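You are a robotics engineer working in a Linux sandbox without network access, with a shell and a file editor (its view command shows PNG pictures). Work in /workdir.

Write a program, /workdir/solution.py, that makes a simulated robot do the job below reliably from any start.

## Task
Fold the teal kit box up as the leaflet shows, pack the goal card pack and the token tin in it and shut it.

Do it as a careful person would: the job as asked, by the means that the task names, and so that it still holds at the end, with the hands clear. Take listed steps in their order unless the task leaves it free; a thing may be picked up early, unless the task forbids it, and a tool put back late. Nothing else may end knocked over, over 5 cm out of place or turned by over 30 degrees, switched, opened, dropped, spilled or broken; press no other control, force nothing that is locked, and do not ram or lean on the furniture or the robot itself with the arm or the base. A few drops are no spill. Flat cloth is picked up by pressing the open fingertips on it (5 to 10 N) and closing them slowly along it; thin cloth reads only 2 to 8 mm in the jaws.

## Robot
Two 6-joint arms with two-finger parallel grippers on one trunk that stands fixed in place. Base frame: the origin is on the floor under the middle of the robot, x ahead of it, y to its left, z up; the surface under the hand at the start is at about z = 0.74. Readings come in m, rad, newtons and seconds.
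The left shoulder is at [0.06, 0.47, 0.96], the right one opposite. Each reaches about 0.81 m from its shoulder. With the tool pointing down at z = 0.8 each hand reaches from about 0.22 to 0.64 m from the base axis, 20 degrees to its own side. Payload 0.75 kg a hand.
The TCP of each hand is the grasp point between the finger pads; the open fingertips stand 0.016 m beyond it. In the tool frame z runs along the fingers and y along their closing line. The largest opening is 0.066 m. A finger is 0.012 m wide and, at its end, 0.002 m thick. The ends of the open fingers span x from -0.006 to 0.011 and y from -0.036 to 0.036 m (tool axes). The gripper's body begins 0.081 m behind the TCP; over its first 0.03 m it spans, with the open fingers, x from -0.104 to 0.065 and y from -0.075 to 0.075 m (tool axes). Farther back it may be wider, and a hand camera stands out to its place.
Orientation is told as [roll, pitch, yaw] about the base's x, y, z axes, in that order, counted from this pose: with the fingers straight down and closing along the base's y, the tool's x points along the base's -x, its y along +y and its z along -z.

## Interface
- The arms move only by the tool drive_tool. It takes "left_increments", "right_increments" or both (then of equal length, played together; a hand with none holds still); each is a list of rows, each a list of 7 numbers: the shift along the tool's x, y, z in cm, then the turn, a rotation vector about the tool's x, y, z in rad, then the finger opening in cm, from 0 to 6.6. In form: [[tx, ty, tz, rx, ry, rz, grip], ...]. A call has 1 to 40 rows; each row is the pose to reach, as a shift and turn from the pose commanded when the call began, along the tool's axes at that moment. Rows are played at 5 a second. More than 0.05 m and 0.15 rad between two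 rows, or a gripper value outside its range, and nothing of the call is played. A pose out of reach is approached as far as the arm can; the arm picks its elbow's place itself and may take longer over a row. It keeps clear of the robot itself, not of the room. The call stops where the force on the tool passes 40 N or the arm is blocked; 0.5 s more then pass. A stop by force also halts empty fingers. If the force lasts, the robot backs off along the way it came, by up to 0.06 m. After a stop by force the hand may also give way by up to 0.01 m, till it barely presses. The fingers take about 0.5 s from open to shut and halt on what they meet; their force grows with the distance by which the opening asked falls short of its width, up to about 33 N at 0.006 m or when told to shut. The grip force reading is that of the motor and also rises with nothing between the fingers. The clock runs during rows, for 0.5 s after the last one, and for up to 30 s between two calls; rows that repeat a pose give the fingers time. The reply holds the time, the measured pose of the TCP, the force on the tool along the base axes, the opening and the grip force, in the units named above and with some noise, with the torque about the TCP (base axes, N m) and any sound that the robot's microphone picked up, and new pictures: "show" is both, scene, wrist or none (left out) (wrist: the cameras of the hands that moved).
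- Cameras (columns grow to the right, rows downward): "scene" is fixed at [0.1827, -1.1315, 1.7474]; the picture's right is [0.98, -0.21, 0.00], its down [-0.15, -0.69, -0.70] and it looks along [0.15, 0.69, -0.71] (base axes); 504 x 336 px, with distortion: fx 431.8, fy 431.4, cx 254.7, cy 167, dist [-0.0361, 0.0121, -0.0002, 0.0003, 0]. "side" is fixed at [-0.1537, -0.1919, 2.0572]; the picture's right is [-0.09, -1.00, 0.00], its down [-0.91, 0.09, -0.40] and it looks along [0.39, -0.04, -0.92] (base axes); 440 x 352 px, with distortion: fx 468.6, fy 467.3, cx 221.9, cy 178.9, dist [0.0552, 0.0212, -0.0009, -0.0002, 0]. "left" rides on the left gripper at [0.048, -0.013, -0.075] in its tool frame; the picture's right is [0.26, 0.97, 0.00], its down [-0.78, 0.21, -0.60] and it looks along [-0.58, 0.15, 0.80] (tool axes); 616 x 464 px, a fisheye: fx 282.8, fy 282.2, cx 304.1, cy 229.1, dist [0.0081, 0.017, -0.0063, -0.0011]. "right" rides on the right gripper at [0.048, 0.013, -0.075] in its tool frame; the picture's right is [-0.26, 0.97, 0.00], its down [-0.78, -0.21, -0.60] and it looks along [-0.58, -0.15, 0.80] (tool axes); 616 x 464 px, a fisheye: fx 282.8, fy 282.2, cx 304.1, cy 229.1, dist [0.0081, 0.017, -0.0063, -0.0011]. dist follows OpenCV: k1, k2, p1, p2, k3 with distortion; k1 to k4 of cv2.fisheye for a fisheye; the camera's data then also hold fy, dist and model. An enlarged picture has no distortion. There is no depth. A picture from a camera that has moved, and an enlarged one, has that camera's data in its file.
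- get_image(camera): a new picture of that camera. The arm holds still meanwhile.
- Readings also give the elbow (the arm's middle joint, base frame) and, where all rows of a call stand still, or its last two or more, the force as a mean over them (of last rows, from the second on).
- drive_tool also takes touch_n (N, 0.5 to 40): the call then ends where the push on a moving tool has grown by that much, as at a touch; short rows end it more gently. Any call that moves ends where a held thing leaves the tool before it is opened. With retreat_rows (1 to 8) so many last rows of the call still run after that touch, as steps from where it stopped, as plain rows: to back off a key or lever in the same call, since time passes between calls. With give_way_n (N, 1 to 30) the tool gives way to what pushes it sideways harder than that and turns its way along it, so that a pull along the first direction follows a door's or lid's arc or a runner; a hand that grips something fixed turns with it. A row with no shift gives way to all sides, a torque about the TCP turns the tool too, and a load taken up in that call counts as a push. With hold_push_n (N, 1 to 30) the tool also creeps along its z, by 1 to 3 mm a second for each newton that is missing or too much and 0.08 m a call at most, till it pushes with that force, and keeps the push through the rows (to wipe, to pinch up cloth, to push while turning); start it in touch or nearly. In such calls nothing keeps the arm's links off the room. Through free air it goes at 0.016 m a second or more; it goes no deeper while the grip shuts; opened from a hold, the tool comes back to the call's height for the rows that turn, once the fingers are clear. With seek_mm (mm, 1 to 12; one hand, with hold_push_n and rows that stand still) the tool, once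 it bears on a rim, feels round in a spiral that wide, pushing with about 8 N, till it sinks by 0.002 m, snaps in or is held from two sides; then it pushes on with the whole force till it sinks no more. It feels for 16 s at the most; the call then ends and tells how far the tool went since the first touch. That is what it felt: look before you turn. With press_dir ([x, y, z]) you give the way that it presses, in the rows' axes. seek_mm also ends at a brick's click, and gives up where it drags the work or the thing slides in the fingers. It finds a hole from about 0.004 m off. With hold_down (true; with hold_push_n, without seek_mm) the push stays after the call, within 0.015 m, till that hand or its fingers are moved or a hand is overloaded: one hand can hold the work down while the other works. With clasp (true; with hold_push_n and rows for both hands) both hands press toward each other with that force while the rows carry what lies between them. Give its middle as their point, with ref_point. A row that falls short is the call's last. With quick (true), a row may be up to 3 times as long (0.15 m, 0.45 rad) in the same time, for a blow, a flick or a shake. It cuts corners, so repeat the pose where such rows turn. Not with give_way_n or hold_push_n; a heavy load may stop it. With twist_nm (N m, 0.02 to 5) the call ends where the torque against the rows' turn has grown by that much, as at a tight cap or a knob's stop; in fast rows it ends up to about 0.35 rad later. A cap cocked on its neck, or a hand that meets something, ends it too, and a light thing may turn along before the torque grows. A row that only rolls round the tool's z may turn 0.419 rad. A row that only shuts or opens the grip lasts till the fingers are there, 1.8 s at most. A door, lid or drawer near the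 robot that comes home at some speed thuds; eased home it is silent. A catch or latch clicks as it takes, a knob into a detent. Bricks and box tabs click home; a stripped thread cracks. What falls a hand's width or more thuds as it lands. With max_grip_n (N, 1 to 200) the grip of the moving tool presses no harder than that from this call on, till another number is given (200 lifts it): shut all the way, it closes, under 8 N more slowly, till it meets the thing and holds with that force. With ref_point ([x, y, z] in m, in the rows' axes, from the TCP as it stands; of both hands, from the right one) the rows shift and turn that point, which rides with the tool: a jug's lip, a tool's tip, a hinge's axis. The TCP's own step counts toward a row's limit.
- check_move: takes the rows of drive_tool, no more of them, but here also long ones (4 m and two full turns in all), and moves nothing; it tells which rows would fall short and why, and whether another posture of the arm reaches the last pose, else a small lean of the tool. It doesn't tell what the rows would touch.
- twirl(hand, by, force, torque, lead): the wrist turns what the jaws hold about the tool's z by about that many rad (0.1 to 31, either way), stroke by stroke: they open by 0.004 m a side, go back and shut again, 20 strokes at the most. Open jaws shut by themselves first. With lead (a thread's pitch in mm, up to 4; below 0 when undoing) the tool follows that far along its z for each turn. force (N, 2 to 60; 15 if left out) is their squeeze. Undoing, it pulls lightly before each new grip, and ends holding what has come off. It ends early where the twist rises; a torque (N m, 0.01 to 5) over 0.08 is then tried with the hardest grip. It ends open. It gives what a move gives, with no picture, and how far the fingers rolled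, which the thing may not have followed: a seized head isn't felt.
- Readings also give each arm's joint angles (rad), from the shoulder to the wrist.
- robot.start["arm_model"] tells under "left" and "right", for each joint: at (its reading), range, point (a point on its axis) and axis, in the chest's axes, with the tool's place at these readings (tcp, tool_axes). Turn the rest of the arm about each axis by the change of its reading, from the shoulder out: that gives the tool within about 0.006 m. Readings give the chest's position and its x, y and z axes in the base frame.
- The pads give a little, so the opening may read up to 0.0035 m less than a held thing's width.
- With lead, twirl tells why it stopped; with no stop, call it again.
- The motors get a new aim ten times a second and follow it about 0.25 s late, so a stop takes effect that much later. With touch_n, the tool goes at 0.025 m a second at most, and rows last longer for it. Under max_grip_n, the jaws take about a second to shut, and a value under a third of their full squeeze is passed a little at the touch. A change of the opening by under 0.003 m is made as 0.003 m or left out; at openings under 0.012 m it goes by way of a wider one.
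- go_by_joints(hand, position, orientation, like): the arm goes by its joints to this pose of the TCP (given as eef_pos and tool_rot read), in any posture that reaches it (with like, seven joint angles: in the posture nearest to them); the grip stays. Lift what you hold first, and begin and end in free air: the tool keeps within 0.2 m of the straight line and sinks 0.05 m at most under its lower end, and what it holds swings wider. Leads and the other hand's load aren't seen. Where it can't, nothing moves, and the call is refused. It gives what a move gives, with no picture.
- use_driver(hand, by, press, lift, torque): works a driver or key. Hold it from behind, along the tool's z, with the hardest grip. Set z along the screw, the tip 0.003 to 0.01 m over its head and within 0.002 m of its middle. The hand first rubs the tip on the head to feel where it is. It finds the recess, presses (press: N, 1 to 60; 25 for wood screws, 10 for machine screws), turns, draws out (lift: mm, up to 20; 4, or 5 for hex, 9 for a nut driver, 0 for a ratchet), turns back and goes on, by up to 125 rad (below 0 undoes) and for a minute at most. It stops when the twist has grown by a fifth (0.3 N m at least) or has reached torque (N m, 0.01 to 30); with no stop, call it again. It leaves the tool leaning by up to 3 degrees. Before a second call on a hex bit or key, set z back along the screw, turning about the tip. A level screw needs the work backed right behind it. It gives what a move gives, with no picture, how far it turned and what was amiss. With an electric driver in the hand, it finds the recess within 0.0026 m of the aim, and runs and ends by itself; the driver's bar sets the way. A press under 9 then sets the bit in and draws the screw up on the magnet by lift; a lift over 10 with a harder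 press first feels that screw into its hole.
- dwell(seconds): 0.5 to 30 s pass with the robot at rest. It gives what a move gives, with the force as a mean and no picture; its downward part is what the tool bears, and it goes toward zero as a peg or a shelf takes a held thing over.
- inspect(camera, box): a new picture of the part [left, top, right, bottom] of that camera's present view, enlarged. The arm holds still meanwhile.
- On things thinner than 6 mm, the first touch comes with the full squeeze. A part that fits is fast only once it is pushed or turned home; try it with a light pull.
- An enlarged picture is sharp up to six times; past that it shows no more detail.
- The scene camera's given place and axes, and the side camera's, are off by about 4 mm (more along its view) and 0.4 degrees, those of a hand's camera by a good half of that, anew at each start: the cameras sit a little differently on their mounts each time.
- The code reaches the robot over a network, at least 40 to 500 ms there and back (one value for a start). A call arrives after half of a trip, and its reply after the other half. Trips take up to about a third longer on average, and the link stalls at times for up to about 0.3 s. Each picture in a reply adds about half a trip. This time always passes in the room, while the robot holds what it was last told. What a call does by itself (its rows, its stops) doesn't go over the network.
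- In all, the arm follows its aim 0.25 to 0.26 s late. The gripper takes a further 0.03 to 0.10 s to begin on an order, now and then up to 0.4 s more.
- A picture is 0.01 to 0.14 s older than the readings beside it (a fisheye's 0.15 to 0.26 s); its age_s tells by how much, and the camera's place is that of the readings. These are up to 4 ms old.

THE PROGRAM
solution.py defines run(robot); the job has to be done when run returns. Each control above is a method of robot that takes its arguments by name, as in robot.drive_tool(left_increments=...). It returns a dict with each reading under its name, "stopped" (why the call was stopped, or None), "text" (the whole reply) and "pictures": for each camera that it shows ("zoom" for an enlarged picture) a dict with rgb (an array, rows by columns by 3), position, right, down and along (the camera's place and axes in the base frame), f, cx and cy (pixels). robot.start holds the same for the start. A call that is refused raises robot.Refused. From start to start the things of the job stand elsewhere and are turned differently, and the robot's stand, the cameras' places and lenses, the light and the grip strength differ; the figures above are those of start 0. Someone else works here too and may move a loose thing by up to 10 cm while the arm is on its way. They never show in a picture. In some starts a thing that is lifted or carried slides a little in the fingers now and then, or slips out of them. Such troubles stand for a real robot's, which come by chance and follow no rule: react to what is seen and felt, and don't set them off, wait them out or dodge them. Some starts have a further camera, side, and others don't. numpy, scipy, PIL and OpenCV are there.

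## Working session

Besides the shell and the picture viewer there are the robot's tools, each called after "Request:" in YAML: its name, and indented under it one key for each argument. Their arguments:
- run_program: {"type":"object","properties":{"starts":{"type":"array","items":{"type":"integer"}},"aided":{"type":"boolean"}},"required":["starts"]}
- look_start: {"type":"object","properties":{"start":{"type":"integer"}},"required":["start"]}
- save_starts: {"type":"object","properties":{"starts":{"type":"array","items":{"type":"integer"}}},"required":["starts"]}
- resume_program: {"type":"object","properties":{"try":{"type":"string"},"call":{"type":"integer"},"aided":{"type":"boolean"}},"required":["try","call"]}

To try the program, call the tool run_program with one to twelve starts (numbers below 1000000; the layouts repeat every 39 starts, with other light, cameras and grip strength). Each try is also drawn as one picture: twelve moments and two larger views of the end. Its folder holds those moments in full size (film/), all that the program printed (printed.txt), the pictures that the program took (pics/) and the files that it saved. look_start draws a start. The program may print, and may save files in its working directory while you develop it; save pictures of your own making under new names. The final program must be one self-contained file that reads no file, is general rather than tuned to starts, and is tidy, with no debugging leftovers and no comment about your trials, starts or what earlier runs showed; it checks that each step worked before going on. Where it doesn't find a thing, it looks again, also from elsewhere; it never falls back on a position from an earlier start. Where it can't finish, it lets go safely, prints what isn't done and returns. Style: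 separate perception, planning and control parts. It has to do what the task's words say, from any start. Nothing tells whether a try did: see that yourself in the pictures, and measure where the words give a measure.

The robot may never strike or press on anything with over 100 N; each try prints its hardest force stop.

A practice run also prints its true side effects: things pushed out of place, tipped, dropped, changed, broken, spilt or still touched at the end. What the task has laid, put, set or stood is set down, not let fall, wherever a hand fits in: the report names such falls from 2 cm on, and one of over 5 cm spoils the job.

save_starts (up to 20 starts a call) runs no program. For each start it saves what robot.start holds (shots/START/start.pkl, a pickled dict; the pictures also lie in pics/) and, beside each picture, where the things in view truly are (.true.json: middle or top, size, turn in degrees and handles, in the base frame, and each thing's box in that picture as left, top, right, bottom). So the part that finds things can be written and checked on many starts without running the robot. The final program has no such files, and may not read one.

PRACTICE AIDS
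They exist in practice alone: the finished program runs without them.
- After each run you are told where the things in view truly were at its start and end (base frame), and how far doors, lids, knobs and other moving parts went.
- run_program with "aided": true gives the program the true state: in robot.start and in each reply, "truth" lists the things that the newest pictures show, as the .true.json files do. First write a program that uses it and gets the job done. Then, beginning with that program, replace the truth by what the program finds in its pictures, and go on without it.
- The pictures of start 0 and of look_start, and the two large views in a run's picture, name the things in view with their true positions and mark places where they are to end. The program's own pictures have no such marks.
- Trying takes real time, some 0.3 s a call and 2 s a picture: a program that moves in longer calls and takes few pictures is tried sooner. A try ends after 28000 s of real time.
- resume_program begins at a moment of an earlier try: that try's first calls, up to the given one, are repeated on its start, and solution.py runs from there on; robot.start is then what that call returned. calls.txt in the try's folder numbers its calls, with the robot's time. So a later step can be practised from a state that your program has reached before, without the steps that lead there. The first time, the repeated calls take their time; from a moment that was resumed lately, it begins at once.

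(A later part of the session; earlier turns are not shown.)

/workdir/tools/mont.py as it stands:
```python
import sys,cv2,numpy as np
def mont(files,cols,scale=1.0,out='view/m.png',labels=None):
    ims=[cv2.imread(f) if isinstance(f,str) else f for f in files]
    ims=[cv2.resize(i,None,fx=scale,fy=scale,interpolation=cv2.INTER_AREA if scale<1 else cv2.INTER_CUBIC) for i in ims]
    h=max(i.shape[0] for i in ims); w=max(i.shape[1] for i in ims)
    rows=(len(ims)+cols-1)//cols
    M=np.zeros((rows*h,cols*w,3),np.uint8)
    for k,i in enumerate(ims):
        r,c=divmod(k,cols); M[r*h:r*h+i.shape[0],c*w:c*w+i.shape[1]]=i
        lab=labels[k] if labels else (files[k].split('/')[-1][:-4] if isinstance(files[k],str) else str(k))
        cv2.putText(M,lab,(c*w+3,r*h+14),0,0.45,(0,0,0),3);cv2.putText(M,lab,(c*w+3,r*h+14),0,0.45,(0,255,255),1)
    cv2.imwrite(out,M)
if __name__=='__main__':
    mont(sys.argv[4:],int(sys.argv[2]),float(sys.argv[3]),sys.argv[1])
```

```bash
cd /workdir && cat src/20_camera.py src/22_tracker.py src/24_calib.py
```

```text
# ======================================================================================
# Perception
# ======================================================================================

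class Calibration:
    """Errors of an arm's joint readings (6), of its camera's mount (3 + 3) and of its foot (3)."""

    SPREAD = np.repeat([0.02, 0.05, 3.0, 0.005, 2.5], 3)

    def __init__(self, hand, start):
        self.hand = hand
        self.errors = np.zeros(len(self.SPREAD))
        tcp, axes = tool_pose(start, hand)
        place, camera_axes = self.stated(start["pictures"][hand])
        self.mount = (place - tcp) @ axes, axes.T @ camera_axes

    @staticmethod
    def stated(picture):
        axes = np.array([picture["right"], picture["down"], picture["along"]]).T
        return 1000 * np.array(picture["position"]), Rotation.from_matrix(axes).as_matrix()

    def joints(self, picture):
        """The joint readings at which a picture was taken."""
        place, camera_axes = self.stated(picture)
        axes = camera_axes @ self.mount[1].T
        return inverse(self.hand, place - axes @ self.mount[0], axes)

    def tool(self, joints):
        """The true TCP and tool axes at given joint readings."""
        tcp, axes, _, _ = forward(self.hand, joints + self.errors[:6])
        return tcp + self.errors[12:], axes

    def readings(self, tcp, axes):
        """The joint readings at which the tool truly has this pose."""
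        return inverse(self.hand, tcp - self.errors[12:], axes) - self.errors[:6]

    def camera(self, joints):
        """The camera's true place and axes."""
        tcp, axes = self.tool(joints)
        return tcp + axes @ (self.mount[0] + self.errors[6:9]), axes @ rotation(self.errors[9:12]) @ self.mount[1]


class View:
    """A picture of a hand's fisheye camera with its colour maps."""

    def __init__(self, picture, calibration):
        self.hand = calibration.hand
        self.joints = calibration.joints(picture)
        self.place, self.axes = calibration.camera(self.joints)
        self.focal = vec(picture["f"], picture["fy"])
        self.centre = vec(picture["cx"], picture["cy"])
        self.distortion = picture["dist"]
        self.rgb = rgb = cv2.GaussianBlur(np.asarray(picture["rgb"], np.float32), (0, 0), 0.7)
        self.contrast = (rgb[..., 1] + rgb[..., 2]) / 2 - rgb[..., 0]
        self.teal = self.contrast / (rgb.mean(-1) + 12)
        self.known = self.unobstructed(calibration)
        self.cover = self.known * np.where(self.teal > 0.25, 1, -2)

    def unobstructed(self, calibration):
        """1 where neither the camera's own open fingers nor other dark robot parts are in the way."""
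        light = self.rgb.max(-1)
        dark = (light < 0.55 * np.median(light[:len(light) // 2])) & (self.teal < 0.25)
        blocked = cv2.morphologyEx(dark.astype(np.uint8), cv2.MORPH_OPEN, np.ones((9, 9), np.uint8))
        place, axes = calibration.mount[0] + calibration.errors[6:9], calibration.mount[1]
        for finger in fingers(OPEN):
            ribs = np.linspace(finger[:4], finger[4:] + (finger[4:] - finger[:4]) * 0.3, 12).reshape(-1, 3)
            hull = cv2.convexHull(self.pixels((ribs - place) @ axes).astype(np.int32))
            cv2.fillConvexPoly(blocked, hull, 1)
            cv2.polylines(blocked, [hull], True, 1, 12)
        return 1 - cv2.dilate(blocked, np.ones((7, 7), np.uint8)).astype(np.float32)

    def pixels(self, points):
        """Pixels of points that are given in the camera's own axes."""
        radius = np.hypot(points[..., 0], points[..., 1]) + 1e-9
        angle = np.arctan2(radius, points[..., 2])
        bent = angle * np.polyval([*self.distortion[::-1], 1], np.minimum(angle, 1.4) ** 2)
        return points[..., :2] * (bent / radius)[..., None] * self.focal + self.centre

    def project(self, points):
        return self.pixels((points - self.place) @ self.axes)

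    @staticmethod
    def read(image, pixels, order=1):
        return map_coordinates(image, [pixels[..., 1], pixels[..., 0]], order=order)


Fit = namedtuple("Fit", "box spread matched information")


def hidden(points, own, eye, turns, shifts):
    """Which points another panel hides from the eye."""
    covered = np.zeros(len(points), bool)
    for index, (turn, shift) in enumerate(zip(turns, shifts)):
        a, b = (points - shift) @ turn - MID * UP, (eye - shift) @ turn - MID * UP
        crossing = a + (b - a) * (a[:, 2] / (a[:, 2] - b[2] + 1e-9))[:, None]
        covered |= (a[:, 2] * np.sign(b[2]) < -0.5) & (own != index) & (outside_by(index, crossing) < 1)
    return covered


def visible_edges(view, box, samples=EDGE_SAMPLES):
    """Outline points of the faces that the camera sees: panel, point, pixel, outward normal."""
    turns, shifts = box.frames()
    samples = samples[np.r_[box.state[3:], 90][samples[:, 5].astype(int)] > 35]
    index = samples[:, 0].astype(int)
    turn, shift = turns[index], shifts[index]
    middle = np.einsum("nij,nj->ni", turn[..., :2], samples[:, 1:3]) + MID * turn[..., 2] + shift
    along = np.einsum("nij,nj->ni", turn[..., :2], samples[:, 3:5])
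    sight = view.place - middle
    facing = (sight * turn[..., 2]).sum(1) / length(sight)
    points = middle + MID * np.sign(facing)[:, None] * turn[..., 2]
    pixels = view.project(points)
    tangent = view.project(points + along) - pixels
    normal = np.sign(facing)[:, None] * np.c_[-tangent[:, 1], tangent[:, 0]] / (length(tangent)[:, None] + 1e-9)
    keep = (np.abs(facing) > 0.12) & ~hidden(points, index, view.place, turns, shifts)
    keep &= view.read(view.known, pixels) > 0.99
    return index[keep], points[keep], pixels[keep], normal[keep]


def find_edges(view, pixels, normals, reach):
    """Along each normal, the offset of the nearest step from teal to not teal, and whether there is one."""
    steps = np.arange(-reach - 3, reach + 3.01, 0.5)
    line = pixels[:, None] + steps[None, :, None] * normals[:, None]
    teal, contrast, known = (view.read(image, line) for image in (view.teal, view.contrast, view.known))

    def shifted(profile, by):
        return profile[:, 6 + by:profile.shape[1] - 6 + by]

    before, middle, after = (shifted(contrast, k - 1) - shifted(contrast, k + 1) for k in (-1, 0, 1))
    inner, outer = shifted(teal, -4), np.minimum(shifted(teal, 3), shifted(teal, 5))
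    edge = (middle >= before) & (middle > after) & (inner > 0.25) & (outer < 0.5 * inner - 0.05)
    edge &= (middle > 0.12 * shifted(contrast, -4)) & (shifted(known, 0) > 0.99)
    offset = steps[6:-6] + 0.25 * (before - after) / np.minimum(before - 2 * middle + after, -1e-6)
    best = np.where(edge, np.abs(offset), 1e9).argmin(1)
    rows = np.arange(len(best))
    return offset[rows, best], edge[rows, best]


def fit_box(views, box, spread, reaches, camera_spread=(0.7, 0.003)):
    """Fit the box's state, and small errors of each view's place, to the teal outlines."""
    count = len(box.state)
    prior = np.r_[spread, np.tile(np.repeat(camera_spread, 3), len(views))] ** -2.0
    change, start = np.zeros(len(prior)), box.state
    for reach in reaches:
        turns, _ = box.frames()
        hinge_axes = np.array([turn @ vec(p.outward[1], -p.outward[0], 0)
                               for turn, p in zip(turns[1:], list(PANELS.values())[1:])])
        pivots = box.points(np.array([(i + 1, *PANELS[name].hinge) for i, name in enumerate(HINGES)]))
        rows, offsets, panels = [], [], []
        for k, view in enumerate(views):
            index, points, pixels, normals = visible_edges(view, box)
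            offset, found = find_edges(view, pixels, normals, reach)
            index, points, pixels, normals = index[found], points[found], pixels[found], normals[found]
            slope = np.stack([((view.project(points + e) - pixels) * normals).sum(1) for e in np.eye(3)], 1)
            row = np.zeros((len(points), len(prior)))
            row[:, :2] = slope[:, :2]
            row[:, 2] = (np.cross(UP, points - box.origin) * slope).sum(1) * DEG
            swing = np.cross(hinge_axes, points[:, None] - pivots)
            row[:, 3:count] = (swing * slope[:, None]).sum(2) * CARRIES[index] * DEG
            row[:, count + 6 * k:count + 6 * k + 6] = -np.c_[slope, np.cross(points - view.place, slope)]
            rows.append(row)
            offsets.append(offset[found])
            panels.append(index)
        rows, offsets, panels = np.vstack(rows), np.concatenate(offsets), np.concatenate(panels)
        step, scale = np.zeros(len(prior)), max(0.5, reach / 3)
        for _ in range(6):
            miss = offsets - rows @ step
            weight = 1 / (1 + (miss / scale) ** 2) ** 2 / (2 * scale) ** 2
            information = rows.T @ (rows * weight[:, None])
            step = np.linalg.solve(information + np.diag(prior), rows.T @ (weight * offsets) - prior * change)
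        change += step
        box = Box(start + change[:count])
        for view, (shift, turn) in zip(views, step[count:].reshape(-1, 2, 3)):
            view.place, view.axes = view.place + shift, rotation(turn) @ view.axes
    matched = np.bincount(panels[np.abs(offsets - rows @ step) < 1], minlength=len(NAMES))
    spread = np.sqrt(np.diag(np.linalg.inv(information + np.diag(prior))))[:count]
    return Fit(box, spread, matched, information[count:, count:])


def locate_box(views, box, span, swing, stages=3):
    """Coarse search for the place at which the box covers the most teal and the least table."""
    points = box.to_box(box.points()).astype(np.float32)
    step, turn_step = 18.0, 7.0
    for stage in range(stages):
        grid = np.arange(-(span // step), span // step + 1) * step
        shifts = np.array([(x, y, 0) for x in grid for y in grid], np.float32)
        chosen = points[::3] if stage == 0 else points
        best = []
        for turn in np.arange(-(swing // turn_step), swing // turn_step + 1) * turn_step:
            cloud = chosen @ about(2, box.state[2] + turn).T + box.origin + shifts[:, None]
            score = sum(view.read(view.cover, view.project(cloud), 0).sum(1) for view in views)
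            best.append((score.max(), *shifts[score.argmax(), :2], turn))
        score, *move = max(best)
        box = box.moved(box.place + move)
        span, swing, step, turn_step = 1.5 * step, 1.5 * turn_step, step / 2.5, turn_step / 2.5
    return box, score / len(points)


def scan_hinge(views, box, hinge, angles):
    """The angle of one hinge at which the panels beyond it agree best with the pictures."""
    moving = CARRIES[:, HINGES.index(hinge)]
    edges = EDGE_SAMPLES[moving[EDGE_SAMPLES[:, 0].astype(int)]]
    faces = FACE_SAMPLES[moving[FACE_SAMPLES[:, 0].astype(int)]]
    scores = np.zeros(len(angles))
    for i, angle in enumerate(angles):
        trial = box.folded({hinge: angle})
        inside = trial.points(faces)
        for view in views:
            _, _, pixels, normals = visible_edges(view, trial, edges)
            offset, found = find_edges(view, pixels, normals, 2.5)
            scores[i] += (found / (1 + (offset / 2) ** 2)).sum()
            scores[i] += np.minimum(view.read(view.cover, view.project(inside), 0), 0).sum() / 2
    return box.folded({hinge: angles[scores.argmax()]})


def sight_blank(view, blank, search):
    """Where a camera is in the frame of the flat blank, with a weight for that pose; None if unclear."""
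    if search:
        blank, _ = locate_box([view], blank, 60, 14)
    reaches = (16, 10, 6, 4, 2, 2) if search else (8, 5, 3, 2, 2)
    fit = fit_box([view], blank, np.full(len(blank.state), 1e-3), reaches, (30, 0.1))
    if fit.matched.sum() < 70:
        return None
    lever = np.cross(np.eye(3), 110 * view.axes[:, 2]).T
    wobble = np.block([[0.5 * np.eye(3), 0.002 * lever], [np.zeros((3, 3)), 0.002 * np.eye(3)]])
    noise = 0.4 * np.linalg.inv(fit.information + 1e-6 * np.eye(6)) + wobble @ wobble.T
    return blank.to_box(view.place), blank.axes.T @ view.axes, np.linalg.inv(np.linalg.cholesky(noise))


def calibrate(pictures, calibrations, blank):
    """Fit both arms' calibrations and the place of the flat blank to pictures of it.

    Returns the blank and the share of the pictures that agree with the result.
    """
    spread = np.tile(Calibration.SPREAD, 2)

    def misfits(values, sightings):
        box, rows = Box(values[:3]), []
        calibrations[LEFT].errors, calibrations[RIGHT].errors = values[3:].reshape(2, -1)
        for view, (place, axes, weight) in sightings:
            model_place, model_axes = calibrations[view.hand].camera(view.joints)
            rows.append(weight @ np.r_[box.to_base(place) - model_place,
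                                       rotation_vector(box.axes @ axes @ model_axes.T)])
        return np.r_[np.ravel(rows), values[3:] / spread]

    values = np.r_[blank.place, calibrations[LEFT].errors, calibrations[RIGHT].errors]
    for search in (True, False):
        views = [View(picture, calibrations[hand]) for hand, picture in pictures]
        sightings = [(view, seen) for view in views if (seen := sight_blank(view, blank, search))]
        for loss, scale in (("soft_l1", 3), ("cauchy", 4)):
            values = least_squares(misfits, values, x_scale=np.r_[5, 5, 1, spread], loss=loss, f_scale=scale,
                                   args=(sightings,), max_nfev=25).x
        blank = Box(values[:3])
        sizes = length(misfits(values, sightings)[:6 * len(sightings)].reshape(-1, 6))
    return blank, (sizes < 7).sum() / len(pictures)
```

```bash
cd /workdir && cat src/30_mover.py src/50_control.py solution.py tools/lib.py tools/fake.py
```

```text
# ======================================================================================
# Planning: waypoints
# ======================================================================================

TIP = vec(3, 0, 16)
FREE = (0, 0, 0)

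Pose = namedtuple("Pose", "tcp axes grip force point")
Pose.__doc__ = "A hand's pose in the base frame, its opening, and the force that a point of it exerts."

Way = namedtuple("Way", "at axes point grip force step turn rows", defaults=(None,) * 5 + (20, 0.11, 1))
Way.__doc__ = """A waypoint in the box frame: the tool's point goes to a place with given axes, opening and force.
What is left out stays as it is; step (mm) and turn (rad) limit one row."""


class Mover:
    """Turns waypoints into rows of poses."""

    def __init__(self):
        self.box = Box()
        self.pose = {hand: Pose(np.zeros(3), TOOL_DOWN, OPEN, np.zeros(3), TIP) for hand in HANDS}

    def goal(self, pose, way):
        point = pose.point if way.point is None else vec(*way.point)
        axes = pose.axes if way.axes is None else self.box.axes @ way.axes
        at = pose.tcp + pose.axes @ point if way.at is None else self.box.to_base(way.at)
        force = pose.force if way.force is None else self.box.axes @ vec(*way.force)
        return Pose(at - axes @ point, axes, pose.grip if way.grip is None else way.grip, force, point)

    def legs(self, hand, ways):
        """Start, goal and number of rows for each waypoint."""
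        pose, legs = self.pose[hand], []
        for way in ways:
            goal = self.goal(pose, way)
            shift = goal.tcp - pose.tcp + (goal.axes - pose.axes) @ goal.point
            size = max(way.rows, length(shift) / way.step, length((goal.force - pose.force) * (1, 1, 0.5)) / 3.5,
                       length(rotation_vector(pose.axes.T @ goal.axes)) / way.turn)
            legs.append((pose, goal, int(np.ceil(size - 1e-6))))
            pose = goal
        return legs

    @staticmethod
    def between(start, goal, share):
        axes = start.axes @ rotation(rotation_vector(start.axes.T @ goal.axes) * share)
        at = (1 - share) * (start.tcp + start.axes @ goal.point) + share * (goal.tcp + goal.axes @ goal.point)
        return goal._replace(tcp=at - axes @ goal.point, axes=axes, force=start.force + (goal.force - start.force) * share)

    def move(self, **ways):
        """Move one hand or both; lists of equal length keep in step. Options of drive_tool may come along."""
        options = {key: ways.pop(key) for key in list(ways) if key not in HANDS}
        legs = {hand: self.legs(hand, ways[hand]) for hand in ways}
        counts = {hand: [leg[2] for leg in legs[hand]] for hand in ways}
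        if len(ways) == 2 and len(legs[LEFT]) == len(legs[RIGHT]):
            counts = dict.fromkeys(HANDS, np.maximum(*counts.values()))
        self.play({hand: [self.between(start, goal, (i + 1) / count)
                          for (start, goal, _), count in zip(legs[hand], counts[hand]) for i in range(count)]
                   for hand in ways}, **options)

    def go(self, hand, *ways, **options):
        self.move(**{hand: ways}, **options)

    def aim(self, hand):
        """Where the hand's working point is meant to be, in the box frame."""
        pose = self.pose[hand]
        return self.box.to_box(pose.tcp + pose.axes @ pose.point)


# ======================================================================================
# Control
# ======================================================================================

STIFFNESS = 1300 * np.array([43, 265, 227, 10.4, 37, 10.4])    # N mm per rad
SAG = np.array([0, 0.04, 0.032, 0.12, 0.15, 0]) / 1000         # rad per mm of the hand's lever
READING_SIGNS = {LEFT: np.ones(6), RIGHT: vec(-1, 1, 1, -1, 1, -1)}
FRICTION = np.array([0.0017, 0.002, 0.0075, 0.003, 0.003, 0.003])


def point_jacobian(hand, joints, point):
    """How a point of the tool moves with each joint."""
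    tcp, axes, pivots, directions = forward(hand, joints)
    return np.cross(directions, tcp + axes @ point - pivots).T


class Arm:
    """Turns true poses into commands that allow for the soft, rubbing joints."""

    def __init__(self, calibration):
        self.hand, self.calibration = calibration.hand, calibration
        self.command = self.joints = self.anchor = self.sliding = None

    def restart(self, tcp, axes):
        self.command = tcp, axes
        self.joints = self.anchor = inverse(self.hand, tcp, axes)
        self.sliding = np.zeros(6)

    def joints_at(self, pose):
        joints = self.calibration.readings(pose.tcp, pose.axes)
        if (np.abs(joints - JOINT_RANGE.mean(1)) > np.ptp(JOINT_RANGE, axis=1) / 2 - 0.01).any() \
                or length(self.calibration.tool(joints)[0] - pose.tcp) > 1:
            raise Trouble(f"a pose is out of the {self.hand} arm's reach")
        return joints

    def rows(self, path):
        """The rows of drive_tool that lead through the poses."""
        (tcp, axes), rows = self.command, []
        for pose in path:
            self.joints = joints = self.joints_at(pose)
            moved = np.abs(joints - self.anchor) > 0.002
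            self.sliding = np.where(moved, np.sign(joints - self.anchor), self.sliding)
            self.anchor = np.where(moved, joints, self.anchor)
            lever = -point_jacobian(self.hand, joints, vec(0, 0, -120))[2]
            friction = FRICTION + vec(0, 2.8e-5 * abs(lever[1]), 0, 0, 0, 0)
            load = pose.force @ point_jacobian(self.hand, joints, pose.point) / STIFFNESS
            self.command = forward(self.hand, joints - SAG * lever + friction * self.sliding + load)[:2]
            rows.append([*((self.command[0] - tcp) @ axes / 10), *rotation_vector(axes.T @ self.command[1]),
                         min(max(pose.grip, 0), OPEN) / 10])
        return [[float(value) for value in row] for row in rows]


class Hands(Mover):
    """Plays moves on the robot."""

    def __init__(self, robot, calibrations):
        super().__init__()
        self.robot, self.reply, self.clicks = robot, robot.start, 0
        self.arms = {hand: Arm(calibrations[hand]) for hand in HANDS}

    def reset(self, hand, tcp, axes, grip=OPEN):
        """Go by joints to a pose in free air, so that the robot's command is known again."""
        joints = inverse(hand, tcp, axes)
        self.reply = self.robot.go_by_joints(
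            hand=hand, position=(tcp / 1000).tolist(), like=np.insert(joints * READING_SIGNS[hand], 2, 0).tolist(),
            orientation=Rotation.from_matrix(axes @ TOOL_DOWN).as_euler("xyz").tolist())
        self.arms[hand].restart(tcp, axes)
        self.pose[hand] = Pose(*self.arms[hand].calibration.tool(joints), grip, np.zeros(3), TIP)

    def recalibrated(self):
        for hand, arm in self.arms.items():
            tcp, axes = arm.calibration.tool(arm.joints)
            self.pose[hand] = self.pose[hand]._replace(tcp=tcp, axes=axes)

    def play(self, paths, **options):
        count = max(map(len, paths.values()))
        for hand, path in paths.items():
            path += path[-1:] * (count - len(path))
            for pose in path:
                self.arms[hand].joints_at(pose)
        for first in range(0, count, 40):
            rows = {hand + "_increments": self.arms[hand].rows(path[first:first + 40]) for hand, path in paths.items()}
            extra = options if first + 40 >= count else {k: v for k, v in options.items() if k != "show"}
            try:
                self.reply = self.robot.drive_tool(**rows, **extra)
            except self.robot.Refused as refusal:
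                raise Stopped(str(refusal)) from refusal
            self.pose.update({hand: path[first:first + 40][-1] for hand, path in paths.items()})
            self.clicks += str(self.reply.get("heard")).count("click")
            if self.reply["stopped"]:
                raise Stopped(self.reply["stopped"])

    def travel(self, rest=0, **ways):
        """Go through free air, evenly in the joints; options of drive_tool may come along."""
        options = {key: ways.pop(key) for key in list(ways) if key not in HANDS}
        goals = {hand: self.goal(self.pose[hand], way) for hand, way in ways.items()}
        ends = {hand: (self.arms[hand].joints, self.arms[hand].joints_at(goal)) for hand, goal in goals.items()}
        count = 1
        for hand, (first, last) in ends.items():
            poses = [self.arms[hand].calibration.tool(joints) for joints in np.linspace(first, last, 9)]
            for (a, axes_a), (b, axes_b) in zip(poses, poses[1:]):
                size = max(length(b - a) / 28, length(rotation_vector(axes_a.T @ axes_b)) / 0.115)
                count = max(count, int(8 * size) + 1)
        shares = np.r_[np.arange(1, count) / count, 1 - 0.3 / count, np.ones(1 + rest)]
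        self.play({hand: [Pose(*self.arms[hand].calibration.tool(first + (last - first) * share), *goals[hand][2:])
                          for share in shares] for hand, (first, last) in ends.items()}, **options)

    def width(self, hand):
        return 1000 * self.reply[hand + "_width"]

    def tip(self, hand):
        """Where the hand's working point has got to, in the box frame."""
        tcp, axes = self.arms[hand].calibration.tool(inverse(hand, *tool_pose(self.reply, hand)))
        return self.box.to_box(tcp + axes @ self.pose[hand].point)

    def missing(self, hand):
        """The force that would bring the working point to its aim, in box axes."""
        jacobian = point_jacobian(hand, self.arms[hand].joints, self.pose[hand].point)
        compliance = jacobian / STIFFNESS @ jacobian.T + 0.3 * np.eye(3)
        return np.linalg.solve(compliance, self.box.axes @ (self.aim(hand) - self.tip(hand))) @ self.box.axes


exec(open('/workdir/tools/lib.py').read())
def ready(hand,c,z=215):
    s=1 if hand==LEFT else -1; x=np.clip(c[0],290,400); y=c[1]+(150 if s>0 else -110)
    room=np.sqrt(545**2-(x-60)**2); y=s*max(s*y,470-room)
    return vec(x,y,z)
SURVEY={LEFT:[((-10,10,130),(0,0,-50)),((-20,0,110),(30,10,-25)),((-10,20,140),(-15,-20,0)),((10,40,130),(-70,-5,0)),((0,20,140),(-90,45,0)),((0,20,170),(-125,15,0)),((-40,0,110),(-20,25,0))],
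        RIGHT:[((-10,-10,130),(0,0,50)),((-20,0,110),(-30,10,25)),((-10,-20,140),(15,-20,0)),((10,-40,130),(70,-5,0)),((0,-20,140),(90,45,0)),((0,-20,170),(125,15,0)),((-40,0,110),(20,25,0))]}
def run(robot):
    sys.stdout=open('out.txt','w',buffering=1)
    cal={h:Calibration(h,robot.start) for h in HANDS}; H=Hands(robot,cal); c=(330,-20); log=[]
    for h in HANDS: H.reset(h,ready(h,c)+vec(0,0,TABLE+16),attitude())
    def shot(ways):
        H.travel(rest=2,show='wrist',**ways); P=[(h,H.reply['pictures'][h]) for h in HANDS]
        print(*[H.tip(h)-H.aim(h) for h in HANDS]); log.append(H.reply); return P
    P=shot({h:Way(ready(h,c),attitude(),TIP,OPEN) for h in HANDS})
    blank,sc=locate_box([View(p,cal[h]) for h,p in P],Box((340,0,0)),240,90); c=blank.place; print(c,sc)
    for k in range(7): P+=shot({h:Way(ready(h,c,0)+SURVEY[h][k][0],attitude(*SURVEY[h][k][1])) for h in HANDS})
    P+=shot({h:Way(ready(h,c),attitude()) for h in HANDS})
    pickle.dump((robot.start,P,blank.place),open('survey.pkl','wb'))
    t=time.time(); blank,m=calibrate(P,cal,blank); print(blank.place,m,time.time()-t)
    for h in HANDS: print(cal[h].errors[:6]/DEG,cal[h].errors[6:9],cal[h].errors[9:]/DEG)
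import glob,sys,pickle,json,os,time
for _f in sorted(glob.glob('/workdir/src/[0-8]*.py')): exec(compile(open(_f).read(),_f,'exec'))
np.set_printoptions(precision=1,suppress=True,linewidth=190)
sys.path.insert(0,'/workdir/tools')
from mont import mont
def start(n): return pickle.load(open('/workdir/shots/%d/start.pkl'%n,'rb'))
def truth0(n):
    T={}
    for f in glob.glob('/workdir/shots/%d/pics/*.true.json'%n):
        for t in json.load(open(f))['things']: T[t['name']]=t
    return T
def overlay(view,box,reach=2,base=None):
    im=np.clip(view.rgb[...,::-1],0,255).astype(np.uint8).copy() if base is None else base
    im[view.known<.5]=im[view.known<.5]//2+np.array([40,0,40],np.uint8)
    _,_,px,n=visible_edges(view,box); o,f=find_edges(view,px,n,reach)
    for p,a,b in zip(px,o,f): cv2.circle(im,tuple(np.round(p*8).astype(int).tolist()),8,(0,255,0) if b and abs(a)<1 else (0,255,255) if b else (0,0,255),-1,cv2.LINE_AA,3)
    return im
class Fake:
    class Refused(Exception): pass
    def __init__(s,n):
        s.start=st=start(n); s.t=st['t']; s.n=0; s.p={h:tool_pose(st,h) for h in HANDS}; s.w={h:66 for h in HANDS}
    def rep(s):
        s.n+=1; r=dict(t=s.t,stopped=None,text='',pictures=s.start['pictures'])
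        for h,(p,R) in s.p.items(): r.update({h+'_eef_pos':(p/1000).tolist(),h+'_tool_rot':Rotation.from_matrix(R@TOOL_DOWN).as_euler('xyz').tolist(),h+'_width':s.w[h]/1000,h+'_finger_force':0,h+'_force':[0,0,0]})
        return r
    def go_by_joints(s,hand,position,orientation,like=None):
        s.p[hand]=np.array(position)*1000,Rotation.from_euler('xyz',orientation).as_matrix()@TOOL_DOWN; s.t+=2; return s.rep()
    def drive_tool(s,**k):
        for h in HANDS:
            rows=k.get(h+'_increments')
            if not rows: continue
            assert len(rows)<=40; p0,R0=s.p[h]
            for r in rows:
                p=p0+R0@np.array(r[:3])*10; R=R0@rotation(r[3:6]); pp,RR=s.p[h]; d=length(p-pp),length(rotation_vector(RR.T@R))
                assert d[0]<=50 and d[1]<=.15,('step',h,d); s.p[h]=p,R; s.w[h]=r[6]*10
            T=len(rows)/5+.5
        s.t+=T; return s.rep()
    def dwell(s,seconds): s.t+=seconds; return s.rep()
    def get_image(s,camera): return s.rep()
```

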